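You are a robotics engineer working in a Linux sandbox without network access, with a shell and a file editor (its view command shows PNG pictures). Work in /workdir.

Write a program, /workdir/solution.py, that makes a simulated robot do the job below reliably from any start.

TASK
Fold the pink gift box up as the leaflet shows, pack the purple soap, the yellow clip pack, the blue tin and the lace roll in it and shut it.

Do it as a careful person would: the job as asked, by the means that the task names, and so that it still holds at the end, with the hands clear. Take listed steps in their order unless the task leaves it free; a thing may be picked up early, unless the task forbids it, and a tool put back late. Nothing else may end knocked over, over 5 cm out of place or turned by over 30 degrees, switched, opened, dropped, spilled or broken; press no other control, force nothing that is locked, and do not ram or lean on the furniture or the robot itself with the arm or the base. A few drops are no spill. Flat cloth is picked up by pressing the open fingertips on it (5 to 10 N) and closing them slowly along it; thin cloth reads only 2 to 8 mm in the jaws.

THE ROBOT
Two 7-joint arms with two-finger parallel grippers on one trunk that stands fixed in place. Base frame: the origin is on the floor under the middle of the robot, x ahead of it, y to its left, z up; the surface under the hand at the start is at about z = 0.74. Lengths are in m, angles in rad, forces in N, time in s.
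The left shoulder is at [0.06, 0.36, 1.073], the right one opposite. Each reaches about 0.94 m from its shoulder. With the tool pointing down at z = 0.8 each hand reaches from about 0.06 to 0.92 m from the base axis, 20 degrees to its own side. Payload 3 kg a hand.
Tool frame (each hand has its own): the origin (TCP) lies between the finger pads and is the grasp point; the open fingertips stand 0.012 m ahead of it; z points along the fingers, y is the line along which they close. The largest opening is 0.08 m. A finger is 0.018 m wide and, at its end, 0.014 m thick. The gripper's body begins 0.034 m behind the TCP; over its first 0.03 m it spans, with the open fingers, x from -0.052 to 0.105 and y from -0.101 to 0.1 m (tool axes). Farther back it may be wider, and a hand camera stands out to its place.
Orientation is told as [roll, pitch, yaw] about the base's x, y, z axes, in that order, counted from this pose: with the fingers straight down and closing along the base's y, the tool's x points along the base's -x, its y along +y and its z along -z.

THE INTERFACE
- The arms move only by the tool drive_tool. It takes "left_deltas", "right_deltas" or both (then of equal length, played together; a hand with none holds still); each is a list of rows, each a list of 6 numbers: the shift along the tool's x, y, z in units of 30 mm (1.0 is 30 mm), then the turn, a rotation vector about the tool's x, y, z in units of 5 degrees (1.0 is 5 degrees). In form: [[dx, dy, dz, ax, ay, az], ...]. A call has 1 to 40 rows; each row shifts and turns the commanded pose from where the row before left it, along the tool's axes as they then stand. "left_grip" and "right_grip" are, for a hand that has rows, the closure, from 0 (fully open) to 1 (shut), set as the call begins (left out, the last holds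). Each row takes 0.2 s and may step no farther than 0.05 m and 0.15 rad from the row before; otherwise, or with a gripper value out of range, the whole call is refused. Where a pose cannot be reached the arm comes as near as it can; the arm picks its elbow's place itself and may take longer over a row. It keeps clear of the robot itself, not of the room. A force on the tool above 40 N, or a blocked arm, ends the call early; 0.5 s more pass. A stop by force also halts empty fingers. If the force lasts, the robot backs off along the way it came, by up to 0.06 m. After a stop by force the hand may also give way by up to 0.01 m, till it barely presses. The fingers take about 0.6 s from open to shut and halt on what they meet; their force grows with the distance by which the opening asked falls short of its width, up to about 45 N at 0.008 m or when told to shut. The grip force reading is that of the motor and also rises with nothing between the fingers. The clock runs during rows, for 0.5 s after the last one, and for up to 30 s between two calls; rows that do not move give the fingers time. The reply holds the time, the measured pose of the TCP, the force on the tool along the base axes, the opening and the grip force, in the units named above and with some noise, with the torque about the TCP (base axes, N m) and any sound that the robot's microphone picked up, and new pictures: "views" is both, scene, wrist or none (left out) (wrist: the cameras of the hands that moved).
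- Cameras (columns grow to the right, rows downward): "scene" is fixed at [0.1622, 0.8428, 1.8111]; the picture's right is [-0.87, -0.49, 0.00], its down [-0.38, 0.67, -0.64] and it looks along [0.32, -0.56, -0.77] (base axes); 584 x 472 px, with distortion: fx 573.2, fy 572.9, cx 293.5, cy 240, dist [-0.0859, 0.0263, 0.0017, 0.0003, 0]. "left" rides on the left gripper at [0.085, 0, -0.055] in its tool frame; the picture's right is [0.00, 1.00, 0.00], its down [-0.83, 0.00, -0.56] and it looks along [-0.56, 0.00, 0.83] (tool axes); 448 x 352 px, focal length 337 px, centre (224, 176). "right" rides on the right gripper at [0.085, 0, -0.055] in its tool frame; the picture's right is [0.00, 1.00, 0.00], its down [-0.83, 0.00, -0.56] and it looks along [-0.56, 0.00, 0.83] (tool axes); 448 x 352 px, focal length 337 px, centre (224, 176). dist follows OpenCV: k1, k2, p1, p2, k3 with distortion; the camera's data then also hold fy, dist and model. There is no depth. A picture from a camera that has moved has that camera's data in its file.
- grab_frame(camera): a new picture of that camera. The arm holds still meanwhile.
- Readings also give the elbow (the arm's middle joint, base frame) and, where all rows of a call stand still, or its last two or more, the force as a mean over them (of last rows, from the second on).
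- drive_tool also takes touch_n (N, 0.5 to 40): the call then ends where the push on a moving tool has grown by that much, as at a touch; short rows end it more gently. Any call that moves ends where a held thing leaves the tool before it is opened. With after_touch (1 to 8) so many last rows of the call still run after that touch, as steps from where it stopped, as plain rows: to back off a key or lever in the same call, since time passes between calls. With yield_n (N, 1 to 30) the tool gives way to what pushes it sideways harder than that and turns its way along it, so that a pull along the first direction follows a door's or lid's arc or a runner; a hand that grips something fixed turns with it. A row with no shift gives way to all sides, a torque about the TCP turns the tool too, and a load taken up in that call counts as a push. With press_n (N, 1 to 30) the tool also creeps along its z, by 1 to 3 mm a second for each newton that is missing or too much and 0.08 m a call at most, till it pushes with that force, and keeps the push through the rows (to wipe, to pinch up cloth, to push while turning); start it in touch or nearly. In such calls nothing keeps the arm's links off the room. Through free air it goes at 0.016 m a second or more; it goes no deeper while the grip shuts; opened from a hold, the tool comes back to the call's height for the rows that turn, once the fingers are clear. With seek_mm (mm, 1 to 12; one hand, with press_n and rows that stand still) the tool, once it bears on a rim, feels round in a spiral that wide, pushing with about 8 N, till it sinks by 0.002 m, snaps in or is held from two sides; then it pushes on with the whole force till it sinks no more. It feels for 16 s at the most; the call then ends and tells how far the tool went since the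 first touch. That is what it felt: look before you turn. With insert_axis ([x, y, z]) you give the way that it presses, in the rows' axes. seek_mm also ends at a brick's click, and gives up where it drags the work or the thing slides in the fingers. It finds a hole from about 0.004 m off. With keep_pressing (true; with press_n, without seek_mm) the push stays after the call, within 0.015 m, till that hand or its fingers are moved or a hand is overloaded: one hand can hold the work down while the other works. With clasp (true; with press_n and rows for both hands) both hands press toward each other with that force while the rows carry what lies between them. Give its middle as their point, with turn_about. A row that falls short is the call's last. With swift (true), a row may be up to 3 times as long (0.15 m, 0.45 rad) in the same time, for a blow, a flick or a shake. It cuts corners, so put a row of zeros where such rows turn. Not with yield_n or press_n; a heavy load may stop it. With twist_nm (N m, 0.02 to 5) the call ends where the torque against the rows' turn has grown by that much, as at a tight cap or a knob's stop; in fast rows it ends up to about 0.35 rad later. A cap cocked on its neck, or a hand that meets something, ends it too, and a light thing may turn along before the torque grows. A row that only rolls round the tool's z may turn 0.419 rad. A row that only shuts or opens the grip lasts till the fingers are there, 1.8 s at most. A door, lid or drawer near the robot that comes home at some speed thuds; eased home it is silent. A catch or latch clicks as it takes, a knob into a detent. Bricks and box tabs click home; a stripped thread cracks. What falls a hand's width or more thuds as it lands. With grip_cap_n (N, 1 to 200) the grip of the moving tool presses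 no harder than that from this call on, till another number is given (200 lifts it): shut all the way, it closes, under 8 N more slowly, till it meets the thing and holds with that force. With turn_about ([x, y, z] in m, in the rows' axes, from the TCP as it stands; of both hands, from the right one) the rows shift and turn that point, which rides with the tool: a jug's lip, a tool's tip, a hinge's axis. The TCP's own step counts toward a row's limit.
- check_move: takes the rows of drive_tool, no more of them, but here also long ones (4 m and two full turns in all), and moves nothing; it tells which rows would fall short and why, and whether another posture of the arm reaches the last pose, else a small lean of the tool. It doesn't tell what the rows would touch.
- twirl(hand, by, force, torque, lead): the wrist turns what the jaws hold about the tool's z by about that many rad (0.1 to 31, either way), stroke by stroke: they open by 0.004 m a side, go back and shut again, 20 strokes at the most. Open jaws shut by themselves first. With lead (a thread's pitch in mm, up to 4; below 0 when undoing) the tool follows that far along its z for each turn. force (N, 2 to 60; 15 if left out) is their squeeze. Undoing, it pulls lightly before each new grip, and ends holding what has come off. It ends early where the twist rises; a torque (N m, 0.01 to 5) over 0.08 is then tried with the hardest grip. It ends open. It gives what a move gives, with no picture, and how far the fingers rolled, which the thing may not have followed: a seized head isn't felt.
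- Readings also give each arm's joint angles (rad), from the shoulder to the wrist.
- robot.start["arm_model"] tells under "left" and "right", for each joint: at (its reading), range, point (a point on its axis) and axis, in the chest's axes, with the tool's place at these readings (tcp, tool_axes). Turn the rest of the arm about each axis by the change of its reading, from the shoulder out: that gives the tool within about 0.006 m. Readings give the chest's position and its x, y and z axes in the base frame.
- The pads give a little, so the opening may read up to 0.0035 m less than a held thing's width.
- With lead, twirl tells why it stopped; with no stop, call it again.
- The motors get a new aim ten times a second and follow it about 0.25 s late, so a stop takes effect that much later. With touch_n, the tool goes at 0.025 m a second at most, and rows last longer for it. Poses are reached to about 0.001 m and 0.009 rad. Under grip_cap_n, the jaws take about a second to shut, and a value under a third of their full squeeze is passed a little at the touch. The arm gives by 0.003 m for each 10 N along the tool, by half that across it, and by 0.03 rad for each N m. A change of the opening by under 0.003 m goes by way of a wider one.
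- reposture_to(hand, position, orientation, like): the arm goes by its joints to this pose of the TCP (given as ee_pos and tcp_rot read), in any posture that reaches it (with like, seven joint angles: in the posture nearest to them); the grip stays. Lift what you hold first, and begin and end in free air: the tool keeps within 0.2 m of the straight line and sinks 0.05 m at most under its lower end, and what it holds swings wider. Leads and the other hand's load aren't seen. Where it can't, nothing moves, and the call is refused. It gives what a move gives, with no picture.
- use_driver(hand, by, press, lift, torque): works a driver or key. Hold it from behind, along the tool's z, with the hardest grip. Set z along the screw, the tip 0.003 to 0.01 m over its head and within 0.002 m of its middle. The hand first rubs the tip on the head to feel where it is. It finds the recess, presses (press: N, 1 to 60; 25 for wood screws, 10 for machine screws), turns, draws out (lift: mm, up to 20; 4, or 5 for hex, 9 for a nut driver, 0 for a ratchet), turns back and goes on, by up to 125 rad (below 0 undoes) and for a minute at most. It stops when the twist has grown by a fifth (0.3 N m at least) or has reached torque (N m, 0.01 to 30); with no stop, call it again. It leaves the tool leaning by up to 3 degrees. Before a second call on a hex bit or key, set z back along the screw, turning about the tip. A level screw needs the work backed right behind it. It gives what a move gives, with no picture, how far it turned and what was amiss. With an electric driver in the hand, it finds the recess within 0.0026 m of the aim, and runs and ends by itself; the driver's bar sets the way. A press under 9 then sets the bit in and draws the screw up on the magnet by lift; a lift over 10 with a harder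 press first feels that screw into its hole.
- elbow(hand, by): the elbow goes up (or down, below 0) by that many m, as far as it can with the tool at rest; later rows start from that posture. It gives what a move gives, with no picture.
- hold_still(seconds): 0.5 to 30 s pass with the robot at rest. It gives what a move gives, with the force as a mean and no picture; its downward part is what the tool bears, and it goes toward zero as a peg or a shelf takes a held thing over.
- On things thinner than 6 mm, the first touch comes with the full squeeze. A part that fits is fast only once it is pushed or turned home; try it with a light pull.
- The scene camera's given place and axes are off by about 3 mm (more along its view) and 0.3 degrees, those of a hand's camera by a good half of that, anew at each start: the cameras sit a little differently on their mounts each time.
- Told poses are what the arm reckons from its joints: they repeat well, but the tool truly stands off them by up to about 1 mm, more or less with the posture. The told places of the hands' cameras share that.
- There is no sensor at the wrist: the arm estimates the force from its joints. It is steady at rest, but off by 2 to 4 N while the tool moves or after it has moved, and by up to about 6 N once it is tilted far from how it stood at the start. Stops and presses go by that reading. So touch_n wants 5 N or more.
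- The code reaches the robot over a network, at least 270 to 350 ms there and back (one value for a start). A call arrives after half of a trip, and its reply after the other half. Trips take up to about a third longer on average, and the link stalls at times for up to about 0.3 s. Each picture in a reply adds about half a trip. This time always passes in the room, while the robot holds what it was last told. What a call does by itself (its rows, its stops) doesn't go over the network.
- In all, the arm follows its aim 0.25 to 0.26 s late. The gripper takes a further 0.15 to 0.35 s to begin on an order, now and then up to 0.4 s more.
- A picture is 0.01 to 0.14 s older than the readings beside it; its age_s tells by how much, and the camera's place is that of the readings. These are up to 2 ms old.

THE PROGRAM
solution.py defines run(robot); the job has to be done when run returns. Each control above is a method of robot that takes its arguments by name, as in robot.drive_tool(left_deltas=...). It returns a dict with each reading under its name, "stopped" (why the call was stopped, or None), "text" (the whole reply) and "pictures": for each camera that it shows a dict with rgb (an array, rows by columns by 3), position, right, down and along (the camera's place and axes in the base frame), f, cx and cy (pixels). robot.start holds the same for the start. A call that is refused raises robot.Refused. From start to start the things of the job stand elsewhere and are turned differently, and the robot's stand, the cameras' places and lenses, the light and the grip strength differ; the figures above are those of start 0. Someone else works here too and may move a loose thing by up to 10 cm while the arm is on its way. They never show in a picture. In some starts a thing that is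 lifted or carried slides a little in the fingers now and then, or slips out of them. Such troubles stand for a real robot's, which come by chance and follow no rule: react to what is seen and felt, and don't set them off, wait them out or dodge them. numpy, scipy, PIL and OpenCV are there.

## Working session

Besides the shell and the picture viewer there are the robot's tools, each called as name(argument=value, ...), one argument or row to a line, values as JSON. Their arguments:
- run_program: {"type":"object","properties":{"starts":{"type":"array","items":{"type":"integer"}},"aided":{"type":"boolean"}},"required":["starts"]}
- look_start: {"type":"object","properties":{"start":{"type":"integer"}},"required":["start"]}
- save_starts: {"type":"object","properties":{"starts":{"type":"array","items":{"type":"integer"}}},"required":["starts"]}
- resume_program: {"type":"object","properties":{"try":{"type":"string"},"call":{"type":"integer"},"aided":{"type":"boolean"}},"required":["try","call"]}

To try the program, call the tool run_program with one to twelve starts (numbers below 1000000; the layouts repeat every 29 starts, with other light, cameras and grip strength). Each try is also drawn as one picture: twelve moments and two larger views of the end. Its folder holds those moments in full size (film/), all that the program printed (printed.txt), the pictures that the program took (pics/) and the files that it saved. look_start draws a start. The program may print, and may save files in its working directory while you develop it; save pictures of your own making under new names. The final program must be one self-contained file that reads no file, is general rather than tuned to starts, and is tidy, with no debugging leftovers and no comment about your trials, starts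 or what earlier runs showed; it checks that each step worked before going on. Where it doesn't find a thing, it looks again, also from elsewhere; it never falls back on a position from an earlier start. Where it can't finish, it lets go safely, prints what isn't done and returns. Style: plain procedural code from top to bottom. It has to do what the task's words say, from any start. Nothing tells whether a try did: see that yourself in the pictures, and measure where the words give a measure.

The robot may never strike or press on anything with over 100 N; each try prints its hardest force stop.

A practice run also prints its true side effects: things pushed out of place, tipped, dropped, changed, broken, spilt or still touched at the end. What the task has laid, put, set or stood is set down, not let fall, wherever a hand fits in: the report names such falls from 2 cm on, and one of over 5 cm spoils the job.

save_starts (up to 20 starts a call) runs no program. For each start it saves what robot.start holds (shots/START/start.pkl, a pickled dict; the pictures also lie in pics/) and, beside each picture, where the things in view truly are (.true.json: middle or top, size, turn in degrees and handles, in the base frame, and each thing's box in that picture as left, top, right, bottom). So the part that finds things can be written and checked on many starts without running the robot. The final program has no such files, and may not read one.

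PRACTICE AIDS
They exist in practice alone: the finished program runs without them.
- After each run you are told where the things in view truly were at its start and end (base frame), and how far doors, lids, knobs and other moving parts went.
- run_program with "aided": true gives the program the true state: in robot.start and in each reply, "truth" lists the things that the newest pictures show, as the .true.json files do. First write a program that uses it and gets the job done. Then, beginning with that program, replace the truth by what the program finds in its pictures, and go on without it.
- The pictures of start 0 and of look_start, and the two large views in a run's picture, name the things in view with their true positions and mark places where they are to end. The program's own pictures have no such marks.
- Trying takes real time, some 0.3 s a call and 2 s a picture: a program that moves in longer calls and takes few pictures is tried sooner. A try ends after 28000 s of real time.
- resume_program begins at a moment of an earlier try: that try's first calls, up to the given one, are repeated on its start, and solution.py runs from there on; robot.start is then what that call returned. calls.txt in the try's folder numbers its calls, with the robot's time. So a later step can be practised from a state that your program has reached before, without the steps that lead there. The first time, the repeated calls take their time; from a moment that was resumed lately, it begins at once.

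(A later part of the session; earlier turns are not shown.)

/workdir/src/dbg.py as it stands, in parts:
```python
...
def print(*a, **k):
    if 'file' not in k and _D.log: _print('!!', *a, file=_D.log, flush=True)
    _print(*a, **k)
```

```bash
cd /workdir && cat tmp/endm.py && python tmp/endm.py 099 && python -c "
from PIL import Image; print(Image.open('tmp/m1.png').size)"
```

```text
import sys,glob,os,cv2,numpy as np
run=sys.argv[1]
tiles=[]
for d in sorted(glob.glob(f'runs/{run}_start*')):
    nums=sorted({int(os.path.basename(p).split('_')[0]) for p in glob.glob(d+'/pics/*_right.png')})
    def score(n,h):
        p=f'{d}/pics/{n:03d}_{h}.png'
        if not os.path.exists(p): return -1
        hsv=cv2.cvtColor(cv2.imread(p),cv2.COLOR_BGR2HSV).astype(float);hu=hsv[...,0]*2;s=hsv[...,1]/255;v=hsv[...,2]
        return min(((hu>lo)&(hu<hi)&(s>0.3)&(v>40)).sum() for lo,hi in((250,285),(210,240),(42,68)))
    n=nums[-5]
    h=max(('left','right'),key=lambda h:score(n,h))
    a=cv2.imread(f'{d}/pics/{n:03d}_{h}.png'); b=cv2.imread(f'{d}/pics/{nums[-1]:03d}_right.png')
    t=np.hstack([cv2.resize(x,(264,208),interpolation=cv2.INTER_AREA) for x in (a,b)])
    cv2.putText(t,d.split('start')[1],(4,16),0,0.55,(0,255,255),2)
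    tiles.append(t)
while len(tiles)%3: tiles.append(tiles[0]*0)
cv2.imwrite('tmp/m1.png',np.vstack([np.hstack(tiles[i:i+3]) for i in range(0,len(tiles),3)]))
(1584, 832)
```

View /workdir/tmp/m1.png

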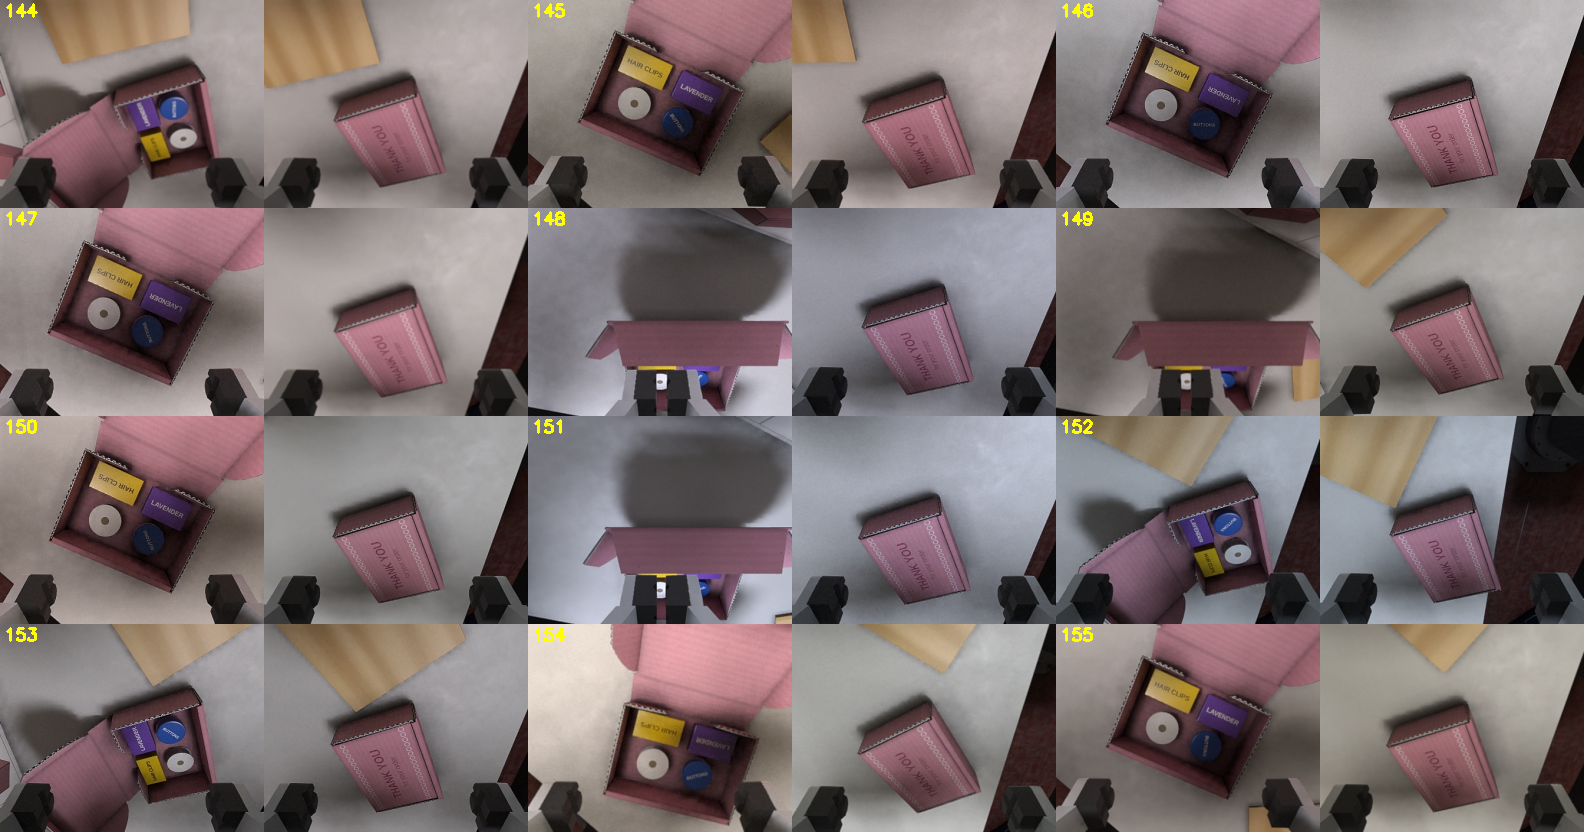

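```bash
cd /workdir && cat > tmp/endm2.py <<'E'
import glob,os,cv2,numpy as np
rows=[]
for s in (148,149,151):
    d=f'runs/099_start{s}'
    nums=sorted({int(os.path.basename(p).split('_')[0]) for p in glob.glob(d+'/pics/*_right.png')})
    t=[]
    for n in nums[-7:-5]:
        for h in ('left','right'):
            p=f'{d}/pics/{n:03d}_{h}.png'
            a=cv2.imread(p) if os.path.exists(p) else np.zeros((352,448,3),np.uint8)
            a=cv2.resize(a,(336,264),interpolation=cv2.INTER_AREA); cv2.putText(a,f'{s} {n} {h}',(4,16),0,0.5,(0,255,255),2); t.append(a)
    rows.append(np.hstack(t))
cv2.imwrite('tmp/m2.png',np.vstack(rows))
E
python tmp/endm2.py; grep -n -i -E "left the tool|thud|heard" runs/099_start144/calls.txt | cut -c1-260; head -3 runs/099_start144/calls.txt | cut -c1-200; ls runs/099_start144/pics | grep png | tail -50 | tr '\n' ' '
```

```text
1 4.7 s drive_tool
2 9.6 s drive_tool
3 14.4 s drive_tool
376_left.png 376_right.png 379_left.png 379_right.png 383_left.png 383_right.png 388_left.png 388_right.png 391_left.png 391_right.png 398_left.png 398_right.png 399_left.png 399_right.png 402_left.png 402_right.png 406_left.png 406_right.png 408_left.png 408_right.png 409_left.png 409_right.png 413_left.png 413_right.png 417_left.png 417_right.png 422_left.png 422_right.png 423_left.png 423_right.png 426_left.png 426_right.png 431_left.png 431_right.png 436_left.png 436_right.png 437_left.png 437_right.png 441_left.png 441_right.png 447_left.png 447_right.png 452_left.png 452_right.png 470_left.png 470_right.png 474_left.png 474_right.png 483_left.png 483_right.png 
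```

View /workdir/tmp/m2.png

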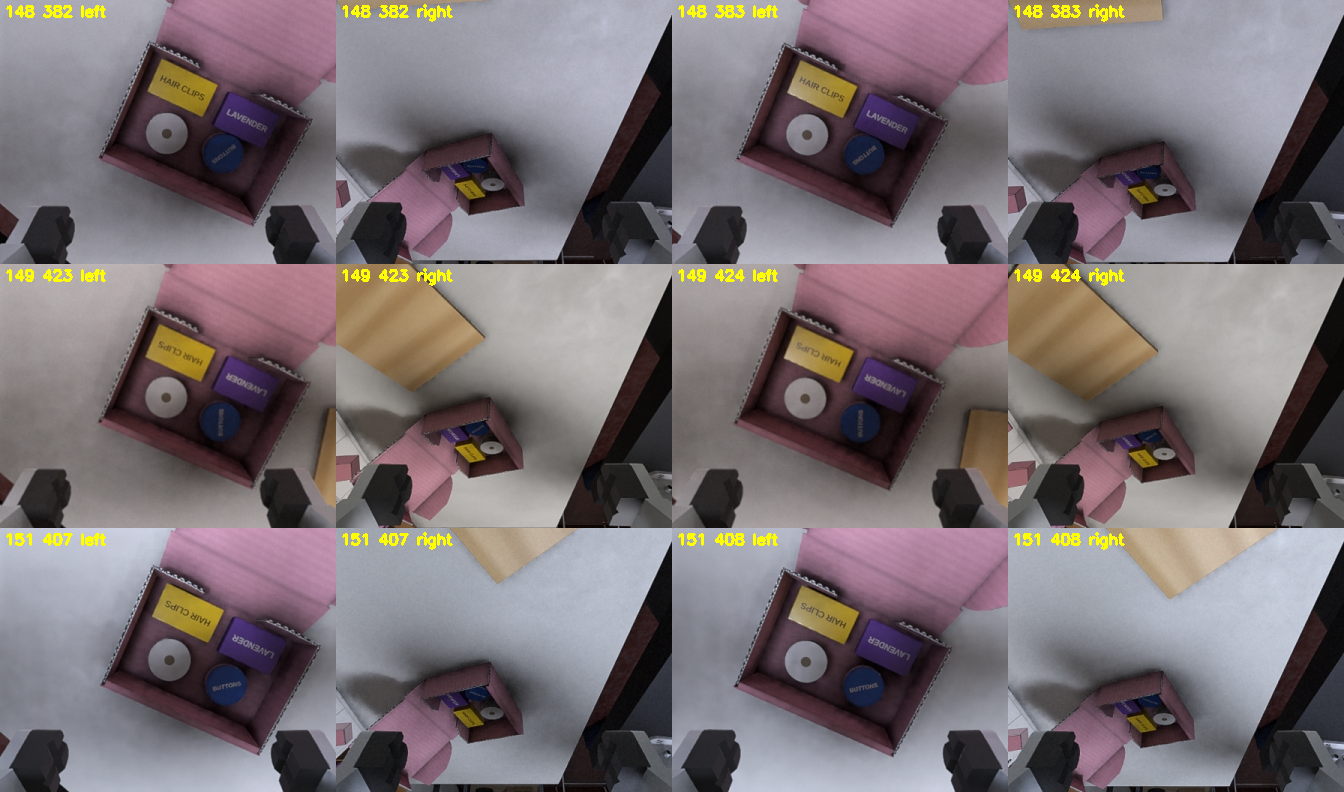

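```bash
cd /workdir && python - <<'E'
import cv2,numpy as np,os
d='runs/099_start144/pics'
ns=[379,383,388,391,398,399,402,406,408,409,413,417,422,423,426]
t=[]
for n in ns:
    a=cv2.resize(cv2.imread(f'{d}/{n}_right.png'),(280,220),interpolation=cv2.INTER_AREA); cv2.putText(a,str(n),(4,16),0,0.5,(0,255,255),2); t.append(a)
cv2.imwrite('tmp/m3.png',np.vstack([np.hstack(t[i:i+5]) for i in range(0,15,5)]))
E
cat src/p5.py src/p9.py
```

```text
# ---------------------------------------------------------------- packing

GRIP_HEIGHT = 2.5       # of the fingertips over what a good lies on
DEEPEST = 8.5           # fingertips this high in the box leave the palm just over its walls
SQUEEZE = 15
TOUCH = 9


def other(hand):
    return HANDS[1 - HANDS.index(hand)]


def placed_rim(name, lying):
    return apply(on_table(lying.place), good_rim(name, lying.level + GOODS[name].height))


def clash(poses, width, but, loaded=False):
    """How far the box and the goods, all but one, would come within 5 mm of a hand at these poses."""
    points = [apply(pose, EDGE_POINTS[name, CARD][0]) for name, pose in panel_frames(state.place, state.angles).items()
              if name != "base"]
    for name, lying in state.lying.items():
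        rim = placed_rim(name, lying)
        points += [np.linspace(rim, corner, 9).reshape(-1, 3) for corner in rim[::len(rim) // 4]] * (name != but)
    points = np.vstack(points)
    fingers = [((-9, 9), sorted((s * width / 2, s * (width / 2 + thick))), z)
               for s in (-1, 1) for thick, z in ((14, (-5, 12)), (24, (-34, -8)))]
    low, high = np.moveaxis(np.array(HAND_BLOCKS + fingers + [LOAD_BLOCK] * loaded), 2, 0)
    seen = [apply(np.linalg.inv(pose), points)[:, None] for pose in poses]
    return max(0, 5 + max(np.minimum(one - low, high - one).min(2).max() for one in seen))


def pose_trouble(hand, *poses):
    return hand_trouble(hand, np.array([poses]))[0]


def viewpoints(spot):
    """Hands and poses for looking straight down on a spot, the easiest first."""
    x, y = np.clip(spot[0], 330, state.edge + TABLE_DEPTH - 60), spot[1]
    options = [(hand, yaw, tip(x, y, TABLE_Z + 215, yaw, 25)) for hand in HANDS for yaw in range(0, 360, 45)]
    options.sort(key=lambda one: pose_trouble(one[0], one[2]) + 0.03 * abs(wrap(one[1] + 90 * SIDE_OF[one[0]])))
    return [(hand, pose) for hand, _, pose in options]


def inspect(spot, viewpoint=0):
    """Look straight down on a spot; the goods that lie there are noted and their names returned."""
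    hand, pose = viewpoints(spot)[viewpoint]
    views = photograph({hand: pose, other(hand): parked(other(hand), spot)})
    if in_box(spot)[1] and not locate(views):
        look()
    found = {name: sight(name, view) for name in GOODS for view in views if view.hand == hand}
    found = {name: lying for name, lying in found.items() if lying}
    state.lying.update(found)
    state.expected.update({name: lying.place[:2] for name, lying in found.items()})
    return found


def find(name):
    """Look for a good where it ought to be, then round that spot, then all over the table."""
    spot = state.expected.get(name, state.board)
    near = [spot + 110 * np.array([cos(a), sin(a)]) for a in range(0, 360, 90)]
    far = [(state.edge + x, y) for y in range(-420, 481, 180) for x in (130, 370)]
    state.lying.pop(name, None)
    for where, viewpoint in [(spot, 0), (spot, 2), (spot, 3)] + [(one, 0) for one in near + [state.place] + far]:
        if name in inspect(where, viewpoint):
            return state.lying[name]
    raise Unfinished(f"the {name} was not found lying flat")


def spans(name):
    """For each size that the jaws can span: the tool's yaws on the good, and its poses for setting it down."""
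    kind = GOODS[name]
    u, v = kind.slot
    if kind.round:
        return [(kind.width, range(0, 360, 30), [tip(u, v, DEEPEST, 90)])]
    return [(kind.width, (90, 270), [tip(u, 0, DEEPEST, yaw) for yaw in (0, 180)]),
            (kind.length, (0, 180), [tip(0.62 * u, -5, DEEPEST, 90)])]


def grips_on(name, lying):
    """The ways of gripping a good: the hand's pose there and in the box, and the jaws' opening on and off it."""
    kind, grips = GOODS[name], []
    z = DEEPEST if lying.level == CARD else lying.level + GRIP_HEIGHT
    for across, yaws, drops in spans(name):
        shifts = (0,) if kind.round else np.linspace(-1, 1, 5) * (kind.width + kind.length - across - 22) / 2
        grips += [SimpleNamespace(pose=on_table(lying.place) @ tip(0, 0, z, yaw) @ frame((shift, 0, 0)),
                                  drop=drop @ frame((shift, 0, 0)), shift=shift, across=across, wide=min(80, across + spare))
                  for yaw in yaws for drop in drops for shift in shifts for spare in (18, 12, 7)]
    return grips


def packing_ways():
    """The right hand's poses in the box, for choosing where the box is to stand."""
    return [[go({"right": lifted(spans(name)[0][2][k], z)}) for name in GOODS for z in (120, 0)] for k in (0, -1)]


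def best_grip(name, lying):
    """The hand and the grip that will give the least trouble and have not failed yet."""
    def trouble(hand, pose):
        return pose_trouble(hand, lifted(pose, 25), lifted(pose, 110))

    failures, options = state.tried.setdefault(name, []), []
    for grip in grips_on(name, lying):
        cost = 5 * clash([grip.pose], grip.wide, name) + 0.3 * abs(grip.shift) + grip.across - 0.5 * grip.wide
        cost += 10 * sum(np.abs(grip.pose - pose)[:2].max() < 4 for pose in failures)
        end = box_frame() @ grip.drop
        for hand in HANDS:
            swing = abs(heading(hand, grip.pose) - heading(hand, end))
            options.append((cost + trouble(hand, grip.pose) + trouble(hand, end) + 0.03 * swing, hand, grip))
    return min(options, key=lambda option: option[0])[1:]


def holds(hand, grip):
    return abs(opening(hand) - grip.across + 1) < 4


def lower(hand, pose):
    """Go down to a pose, or to a touch on the way; the result is how far short the hand has stopped."""
    try:
        drive({hand: pose}, step=5, rest=1, touch_n=TOUCH)
    except Trouble:
        pass
    return state.aim[hand][2, 3] - pose[2, 3]


def carry(hand, name, grip, end, **options):
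    """Take a held good to a pose: up, across as low as is clear, and down."""
    start = state.aim[hand]
    for height in (78, 110, 150, SAFE_Z):
        way = [lifted(pose, max(0, TABLE_Z + height - fingertip(pose)[2])) for pose in (start, end)]
        if clash(poses_between(hand, *way, 12), grip.across, name, loaded=True) == 0:
            break
    drive({hand: way + [end], other(hand): []}, step=25, **options)
    if not holds(hand, grip):
        raise Trouble("it has slipped")


def release(hand, name, grip):
    set_openings({hand: grip.across + 6}, rest=4)
    state.expected[name] = state.aim[hand][:2, 3]
    state.lying.pop(name, None)
    drive({hand: lifted(state.aim[hand], 60)}, step=12)


def pick_up(name, lying, hand, grip):
    """Grip a good after a last look at it from close by."""
    zero_drift()
    travel({hand: lifted(grip.pose, 105), other(hand): parked(other(hand), lying.place)},
           rest=2, pictures=True, openings={hand: grip.wide})
    closer = next(sight(name, view) for view in new_views() if view.hand == hand)
    if closer is None or np.linalg.norm(closer.place[:2] - lying.place[:2]) > 6:
        state.doubts += 1
        if lying.level != CARD and state.doubts < (4 if closer else 2):
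            raise Trouble("it is not where it was")
        closer = lying
    state.doubts = 0
    turn = 0 if GOODS[name].round else wrap(2 * (closer.place[2] - lying.place[2])) / 2
    pose = on_table((*closer.place[:2], lying.place[2] + turn)) @ np.linalg.inv(on_table(lying.place)) @ grip.pose
    pose = lifted(pose, closer.level - lying.level)
    drive({hand: [lifted(pose, 65), lifted(pose, 52 if lying.level == CARD else 27)]}, step=20)
    short = lower(hand, pose)
    if short > 7:
        state.tried[name].append(grip.pose)
        if len(state.tried[name]) < 3:      # after that, it may well lie on top of what the finger has met
            raise Trouble("a finger came down on something")
    drive({hand: lifted(state.aim[hand], 2 * (short > 0.5))}, rest=7, openings={hand: 0}, grip_cap_n=SQUEEZE)
    if not holds(hand, grip):
        raise Trouble("the jaws did not close on it squarely")


def put_in(name, lying, hand, grip):
    """Move a good into the box. If it can't be set down there, it goes back to where it was."""
    pick_up(name, lying, hand, grip)
    taken_from = state.aim[hand]
    try:
        for _ in range(3):
            place = state.place
            carry(hand, name, grip, box_frame() @ lifted(grip.drop, 120), rest=2, pictures=True)
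            if not locate(new_views()):
                raise Trouble("the box is not where it was")
            if np.linalg.norm(state.place[:2] - place[:2]) < 15:
                break
        move({hand: [lifted(grip.drop, 100), lifted(grip.drop, 62)]}, step=20)
        short = lower(hand, box_frame() @ grip.drop)     # a good that has slid in the jaws meets the floor early
        if short > 12.5 or not holds(hand, grip):
            raise Trouble("it did not go in")
        release(hand, name, grip)
    except Trouble:
        state.expected[name] = state.aim[hand][:2, 3]
        wait(1)
        if state.pinching[hand] and opening(hand) > 10:
            carry(hand, name, grip, lifted(taken_from, 30))
            lower(hand, taken_from)
            release(hand, name, grip)
        look()
        raise


def shoving_ways(name, lying):
    """Push a good toward its place in the box, along u or else along v; none if it lies badly for that."""
    kind, (spot, inside) = GOODS[name], in_box(lying.place)
    askew = 0 if kind.round else abs(wrap(2 * (lying.place[2] - state.place[2] - 90))) / 2
    if not inside or askew > 25:
        return []

    def finger(along, z=DEEPEST + 2.5):
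        return tip(*(spot + way * (along - behind)), z, 90)

    for axis, least, behind in ((0, 6, kind.length / 2 + NEARLY_SHUT / 2 + 14), (1, 2, kind.width / 2 + 9)):
        to_go = kind.slot[axis] - spot[axis]
        way, far = np.eye(2)[axis] * np.sign(to_go), abs(to_go)
        for gap in (7, 3):
            if far > least and clash([box_frame() @ finger(-gap)], NEARLY_SHUT, name) < 3.5:
                return [[go({hand: finger(-gap, 130)}, openings={hand: NEARLY_SHUT}), go({hand: finger(-gap, 60)}, step=20),
                         go({hand: finger(-gap)}, step=5, touch_n=TOUCH), go({hand: finger(far)}, step=3, rest=1),
                         go({hand: finger(far - 6)}, step=3), go({hand: finger(far - 6, 80)}, step=20)] for hand in HANDS]
    return []


def stowed(name, lying):
    """Whether a good lies on the box's floor, clear of where the lid's wings and flap will come."""
    rim = apply(np.linalg.inv(box_frame()), placed_rim(name, lying))[:, :2]
    low, high = GOODS[name].zone
    return (rim >= low).all() and (rim <= high).all()


def pack(name):
    for _ in range(2 * TRIES):
        lying = find(name)
        if stowed(name, lying):
            return
        try:
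            if ways := shoving_ways(name, lying):
                perform(ways[troubles_at(state.place[None], ways).argmin()])
                continue
            hand, grip = best_grip(name, lying)
            if lying.level == CARD and clash([grip.pose], grip.wide, name) > 5.5:
                return      # it is in the box, and no finger fits in beside it
            put_in(name, lying, hand, grip)
        except Trouble as trouble:
            print(f"{name}: {trouble}")
            let_go()
    if not in_box(find(name).place)[1]:
        raise Unfinished(f"the {name} could not be packed")


def pack_goods():
    state.packing, state.margin = True, 54
    try:
        choose_way([packing_ways(), shutting_ways()])
    except Trouble as trouble:
        print("moving the box:", trouble)
        let_go()
        look()
    for name in GOODS:
        pack(name)
    seen = inspect(state.place)
    for name in GOODS:
        if name not in seen or not in_box(seen[name].place)[1]:
            pack(name)


# ---------------------------------------------------------------- shutting the lid

HANDOVER = 51           # the lid's angle at which the hands change over to the wings


def straddle(s, lid, out, up=0):
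    """Open jaws astride the lid's edge and its wing, with the lid at this angle on the upright back wall."""
    pose = frame((89 + out, 220, 21.85 - up), (0, 140, 0)) @ tip(0, 0, 0, 270, -10, at=(9, -17))
    return mirrored(lid_swing(90, lid) @ pose, s)


def lid_finger(s, v, z):
    return tip(s * 35, v + 9, z, 270)


def on_lid(s, lid, off=0):
    arm = np.interp(lid, (0, 90), (112, 100))
    return lid_finger(s, 66.6 - arm * sin(lid) + 1.5 * cos(lid) + off, 50.5 + arm * cos(lid) + 1.5 * sin(lid) + off)


def swing_lid(worker, holder, s):
    """Hold the front wall down and push the lid up and over till its wings are just above the sides."""
    def press(z):
        return tip(0, -64, z, 90, -40, at=(9, 0))

    back, lid = state.angles["back wall"], state.angles["back wall"] + state.angles["lid"]
    v = 66.6 + 49 * cos(back) + 125.5 * cos(lid) + 20
    first = int(np.clip(np.degrees(np.arctan2(49 * sin(back) + 124 * sin(lid), v - 86.6)), 25, 88))
    rising = [lid_finger(s, 66.6 + 174.5 * cos(a) + 1.5 * sin(a), 1.5 + 173 * sin(a) - np.interp(a, (30, 43, 90), (22, 29, 10)))
              for a in range(first, 89, 3)]
    return [go({holder: press(90), worker: lid_finger(s, v, 200)}, openings={holder: 50, worker: NEARLY_SHUT}),
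            go({holder: press(58)}, step=12), go({holder: press(48)}, step=2, rest=1),
            go({worker: lid_finger(s, v, fingertip(rising[0])[2])}, step=20),
            go({worker: rising + [on_lid(s, a) for a in range(3, HANDOVER + 1, 3)]}, hold=8),
            go({holder: press(60)}, step=3),
            go({holder: mirrored(tip(-60, -120, 110, 90, -20), s)}),
            go({holder: mirrored(tip(-200, -80, 150, 90), s)}, openings={holder: 34})]


def tuck_wings(worker, holder, s):
    """Take the lid over by its wings, one hand after the other, squeeze them in and lower it.

    The wings are squeezed till one of them lies on its finger's pad, which centres the loose box.
    """
    def approach(side):
        return [straddle(side, HANDOVER, out, up) for out, up in ((60, 30), (25, 8), (25, 0))]

    def both(*stages):
        """Each stage: the lid's angle, how far the jaws are out and up, and how far the box is drawn forward."""
        return {hand: [frame((0, -drawn, 0)) @ straddle(side, angle, out, up) for angle, out, up, drawn in stages]
                for hand, side in ((worker, s), (holder, -s))}

    squeeze = [(47, 18, 0, 3), (44, 13, 0, 4), (41, 9, 0, 5), (37, 2, 0, 6), (37, -6, 0, 7), (37, -14, 0, 9), (38, -14, 0, 16)]
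    sink = [(a, np.interp(a, (53, 68), (-14, 8)), 0, 16 + (min(a, 62) - 38) / 2) for a in range(41, 72, 3)]
    return [go({holder: approach(-s)}, step=15),
            go({worker: on_lid(s, HANDOVER, 25)}, step=6),
            go({worker: [mirrored(tip(200, 60, 200, 180), s), mirrored(tip(220, 0, 180, 90), s)]}, openings={worker: 34}),
            go({worker: approach(s)}, step=15),
            go(both(*squeeze, *sink), step=9, hold=5),
            go(both((71, 14, 12, 28)), step=4), go(both((71, 40, 50, 28)), step=12)]


def shutting_ways():
    return [swing_lid(*hands, s) + tuck_wings(*hands, s) for hands, s in ((HANDS[::-1], 1), (HANDS, -1))]


def press_lid(hand, s):
    """One finger presses the lid home; on the way the other dips to bend the flap in past the front wall."""
    gap, seen = 40, min(state.angles["back wall"], 90)
    first = min(seen + state.angles["lid"] - 90, 67)

    def jaws(lid, tilt, off=0):
        back = np.interp(lid, (76, 90), (seen, 90))
        spot = apply(lid_swing(back, lid + 90 - back), (0, 202, 0))
        return mirrored(tip(*spot, 0, 0, tilt, at=(0, gap / 2)) @ frame((0, -off / 4, -off)), s)

    dipping = np.linspace((first + 1, first - 69), (68, 26), 7)
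    home = [(70, 27), (72, 24.5), (76, 19), (80, 12.5), (85, 4.5), (90.5, -4.5)]
    return [go({hand: jaws(first, first - 70, 60)}, openings={hand: gap}),
            go({hand: jaws(first, first - 70, 20)}, step=12),
            go({hand: [jaws(*stage) for stage in dipping]}, step=2, rest=1),
            go({hand: [jaws(*stage) for stage in home[:3]]}, step=2, touch_n=15),
            go({hand: [jaws(*stage) for stage in home[3:]]}, step=3, hold=8),
            go({hand: lifted(jaws(*home[-1]), 11)}, step=3), go({hand: lifted(jaws(*home[-1]), 50)}, step=15)]


def wings_inside():
    return min(state.angles[panel] for panel in ("back wall", "left wing", "right wing")) > 76 and state.angles["lid"] > 50


def shut_box():
    """Tuck the wings in and press the lid home, till it is seen to stay down with no hand on it."""
    def shape(back, lid):
        return {"back wall": back, "lid": lid, **{name + " wing": 88 if lid > 45 else 55 for name in NAME_OF.values()}}

    state.margin = 0
    shapes = [shape(back, lid) for back in (35, 50, 65, 80, 90) for lid in range(0, 91, 10)]
    for _ in range(TRIES + 1):
        if wings_inside():
            if attempt("lid", [[press_lid(hand, s) for hand in HANDS for s in NAME_OF]], carrying=False):
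                state.angles.update(shape(89, 92))
                wait(5)
        elif attempt("wings", [shutting_ways()]):
            state.angles.update(shape(89, 66))
            state.place = state.place + (*box_frame()[:2, 1] * -35, 0)
        look(shapes)
        if wings_inside() and state.angles["back wall"] > 84 and state.angles["back wall"] + state.angles["lid"] > 177:
            return
    raise Unfinished("the lid would not stay shut")


# ---------------------------------------------------------------- the job

def begin(robot):
    state.robot, state.reply = robot, robot.start
    state.aim = {hand: tool_pose(hand) for hand in HANDS}
    state.mount = {hand: np.zeros(6) for hand in HANDS}
    state.pinching = {hand: False for hand in HANDS}
    state.place = np.array([520.0, 170.0, 0.0])
    state.angles = {name: 0.0 for name in PANELS} | {"tipped": False}
    state.white, state.lying, state.expected, state.tried = {}, {}, {}, {}
    state.creased, state.packing, state.margin = [], False, 14
    state.clicks = state.doubts = 0


def run(robot):
    begin(robot)
    jobs = [("finding the box", survey), ("folding the box", fold_box), ("packing the goods", pack_goods),
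            ("shutting the lid", shut_box)]
    for number, (_, job) in enumerate(jobs):
        try:
            job()
        except (Trouble, Unfinished) as trouble:
            let_go()
            print(f"Stopped: {trouble}. Not done: {', '.join(name for name, _ in jobs[number:])}.")
            return
    print("The box is folded, packed and shut.")
```

View /workdir/tmp/m3.png

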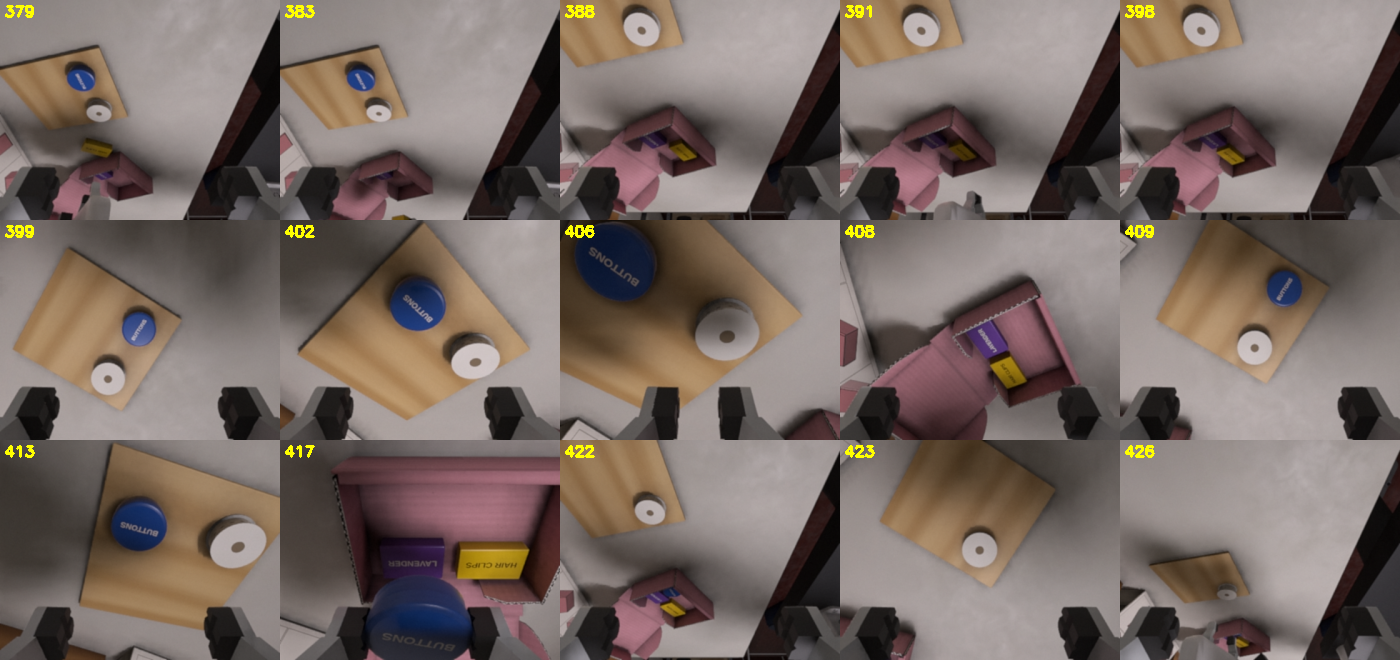

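```bash
cd /workdir && cmp solution.py runs/099_start155/solution.py && echo "same as tested"; python3 -m pyflakes solution.py; sed -n 1,60p solution.py; echo ...; grep -n -i -E "truth|pickle|imwrite|imread|open\(|np\.(load|save)|debug|todo|earlier run|trial|start [0-9]|\bprint\(" solution.py; echo; grep -n "#" solution.py | grep -v -- "# ----" | cut -c1-170
```

```text
same as tested
"""Fold the pink gift box, pack the four goods in it and shut it.

Lengths are in mm and angles in degrees. Poses are 4 x 4 matrices. The box frame has its origin
on the table under the middle of the base, u along the front wall, v toward the lid and z up.
Card springs back, so each crease is set by folding it too far and holding it there.
"""
import re
from functools import partial
from types import SimpleNamespace

import cv2
import numpy as np
from scipy.optimize import least_squares
from scipy.spatial.transform import Rotation

HANDS = ("left", "right")
SIDE_OF = {"left": 1, "right": -1}
TABLE_Z = 740.0
TABLE_DEPTH = 505.0     # from the table's front edge to the leaflet and the trays
SAFE_Z = 190.0          # fingertips this high over the table pass over everything
NEARLY_SHUT = 4.0
GIVE = 0.33             # of a blocked tool, in mm for each newton
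TRIES = 5

state = SimpleNamespace()


class Trouble(Exception):
    """A move or a look did not go as it should; the step may be tried again."""


class Unfinished(Exception):
    """A step has failed for good."""


# ---------------------------------------------------------------- geometry

def sin(angle):
    return np.sin(np.radians(angle))


def cos(angle):
    return np.cos(np.radians(angle))


def wrap(angle):
    return (angle + 180) % 360 - 180


def frame(position=(0, 0, 0), turn=(0, 0, 0)):
    """A pose from a position and a rotation vector."""
    pose = np.eye(4)
    pose[:3, :3] = cv2.Rodrigues(np.radians(np.array(turn, float)))[0]
    pose[:3, 3] = position
    return pose


def on_table(place):
    """The frame of a thing that lies at (x, y, yaw); also for an array of such places."""
    x, y, yaw = np.moveaxis(np.asarray(place, float), -1, 0)
...
815:            print("on the way to a look:", trouble)
1146:        print(f"{name}: {trouble}")
1697:            print(f"{name}: {trouble}")
1708:        print("moving the box:", trouble)
1853:            print(f"Stopped: {trouble}. Not done: {', '.join(name for name, _ in jobs[number:])}.")
1855:    print("The box is folded, packed and shut.")

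19:TABLE_DEPTH = 505.0     # from the table's front edge to the leaflet and the trays
20:SAFE_Z = 190.0          # fingertips this high over the table pass over everything
22:GIVE = 0.33             # of a blocked tool, in mm for each newton
186:            played = max(1, int(loose[1]) - 1)      # card has slid out of jaws that only guided it
1460:GRIP_HEIGHT = 2.5       # of the fingertips over what a good lies on
1461:DEEPEST = 8.5           # fingertips this high in the box leave the palm just over its walls
1620:        if len(state.tried[name]) < 3:      # after that, it may well lie on top of what the finger has met
1640:        short = lower(hand, box_frame() @ grip.drop)     # a good that has slid in the jaws meets the floor early
1694:                return      # it is in the box, and no finger fits in beside it
1721:HANDOVER = 51           # the lid's angle at which the hands change over to the wings
python3.13: No module named pyflakes
```

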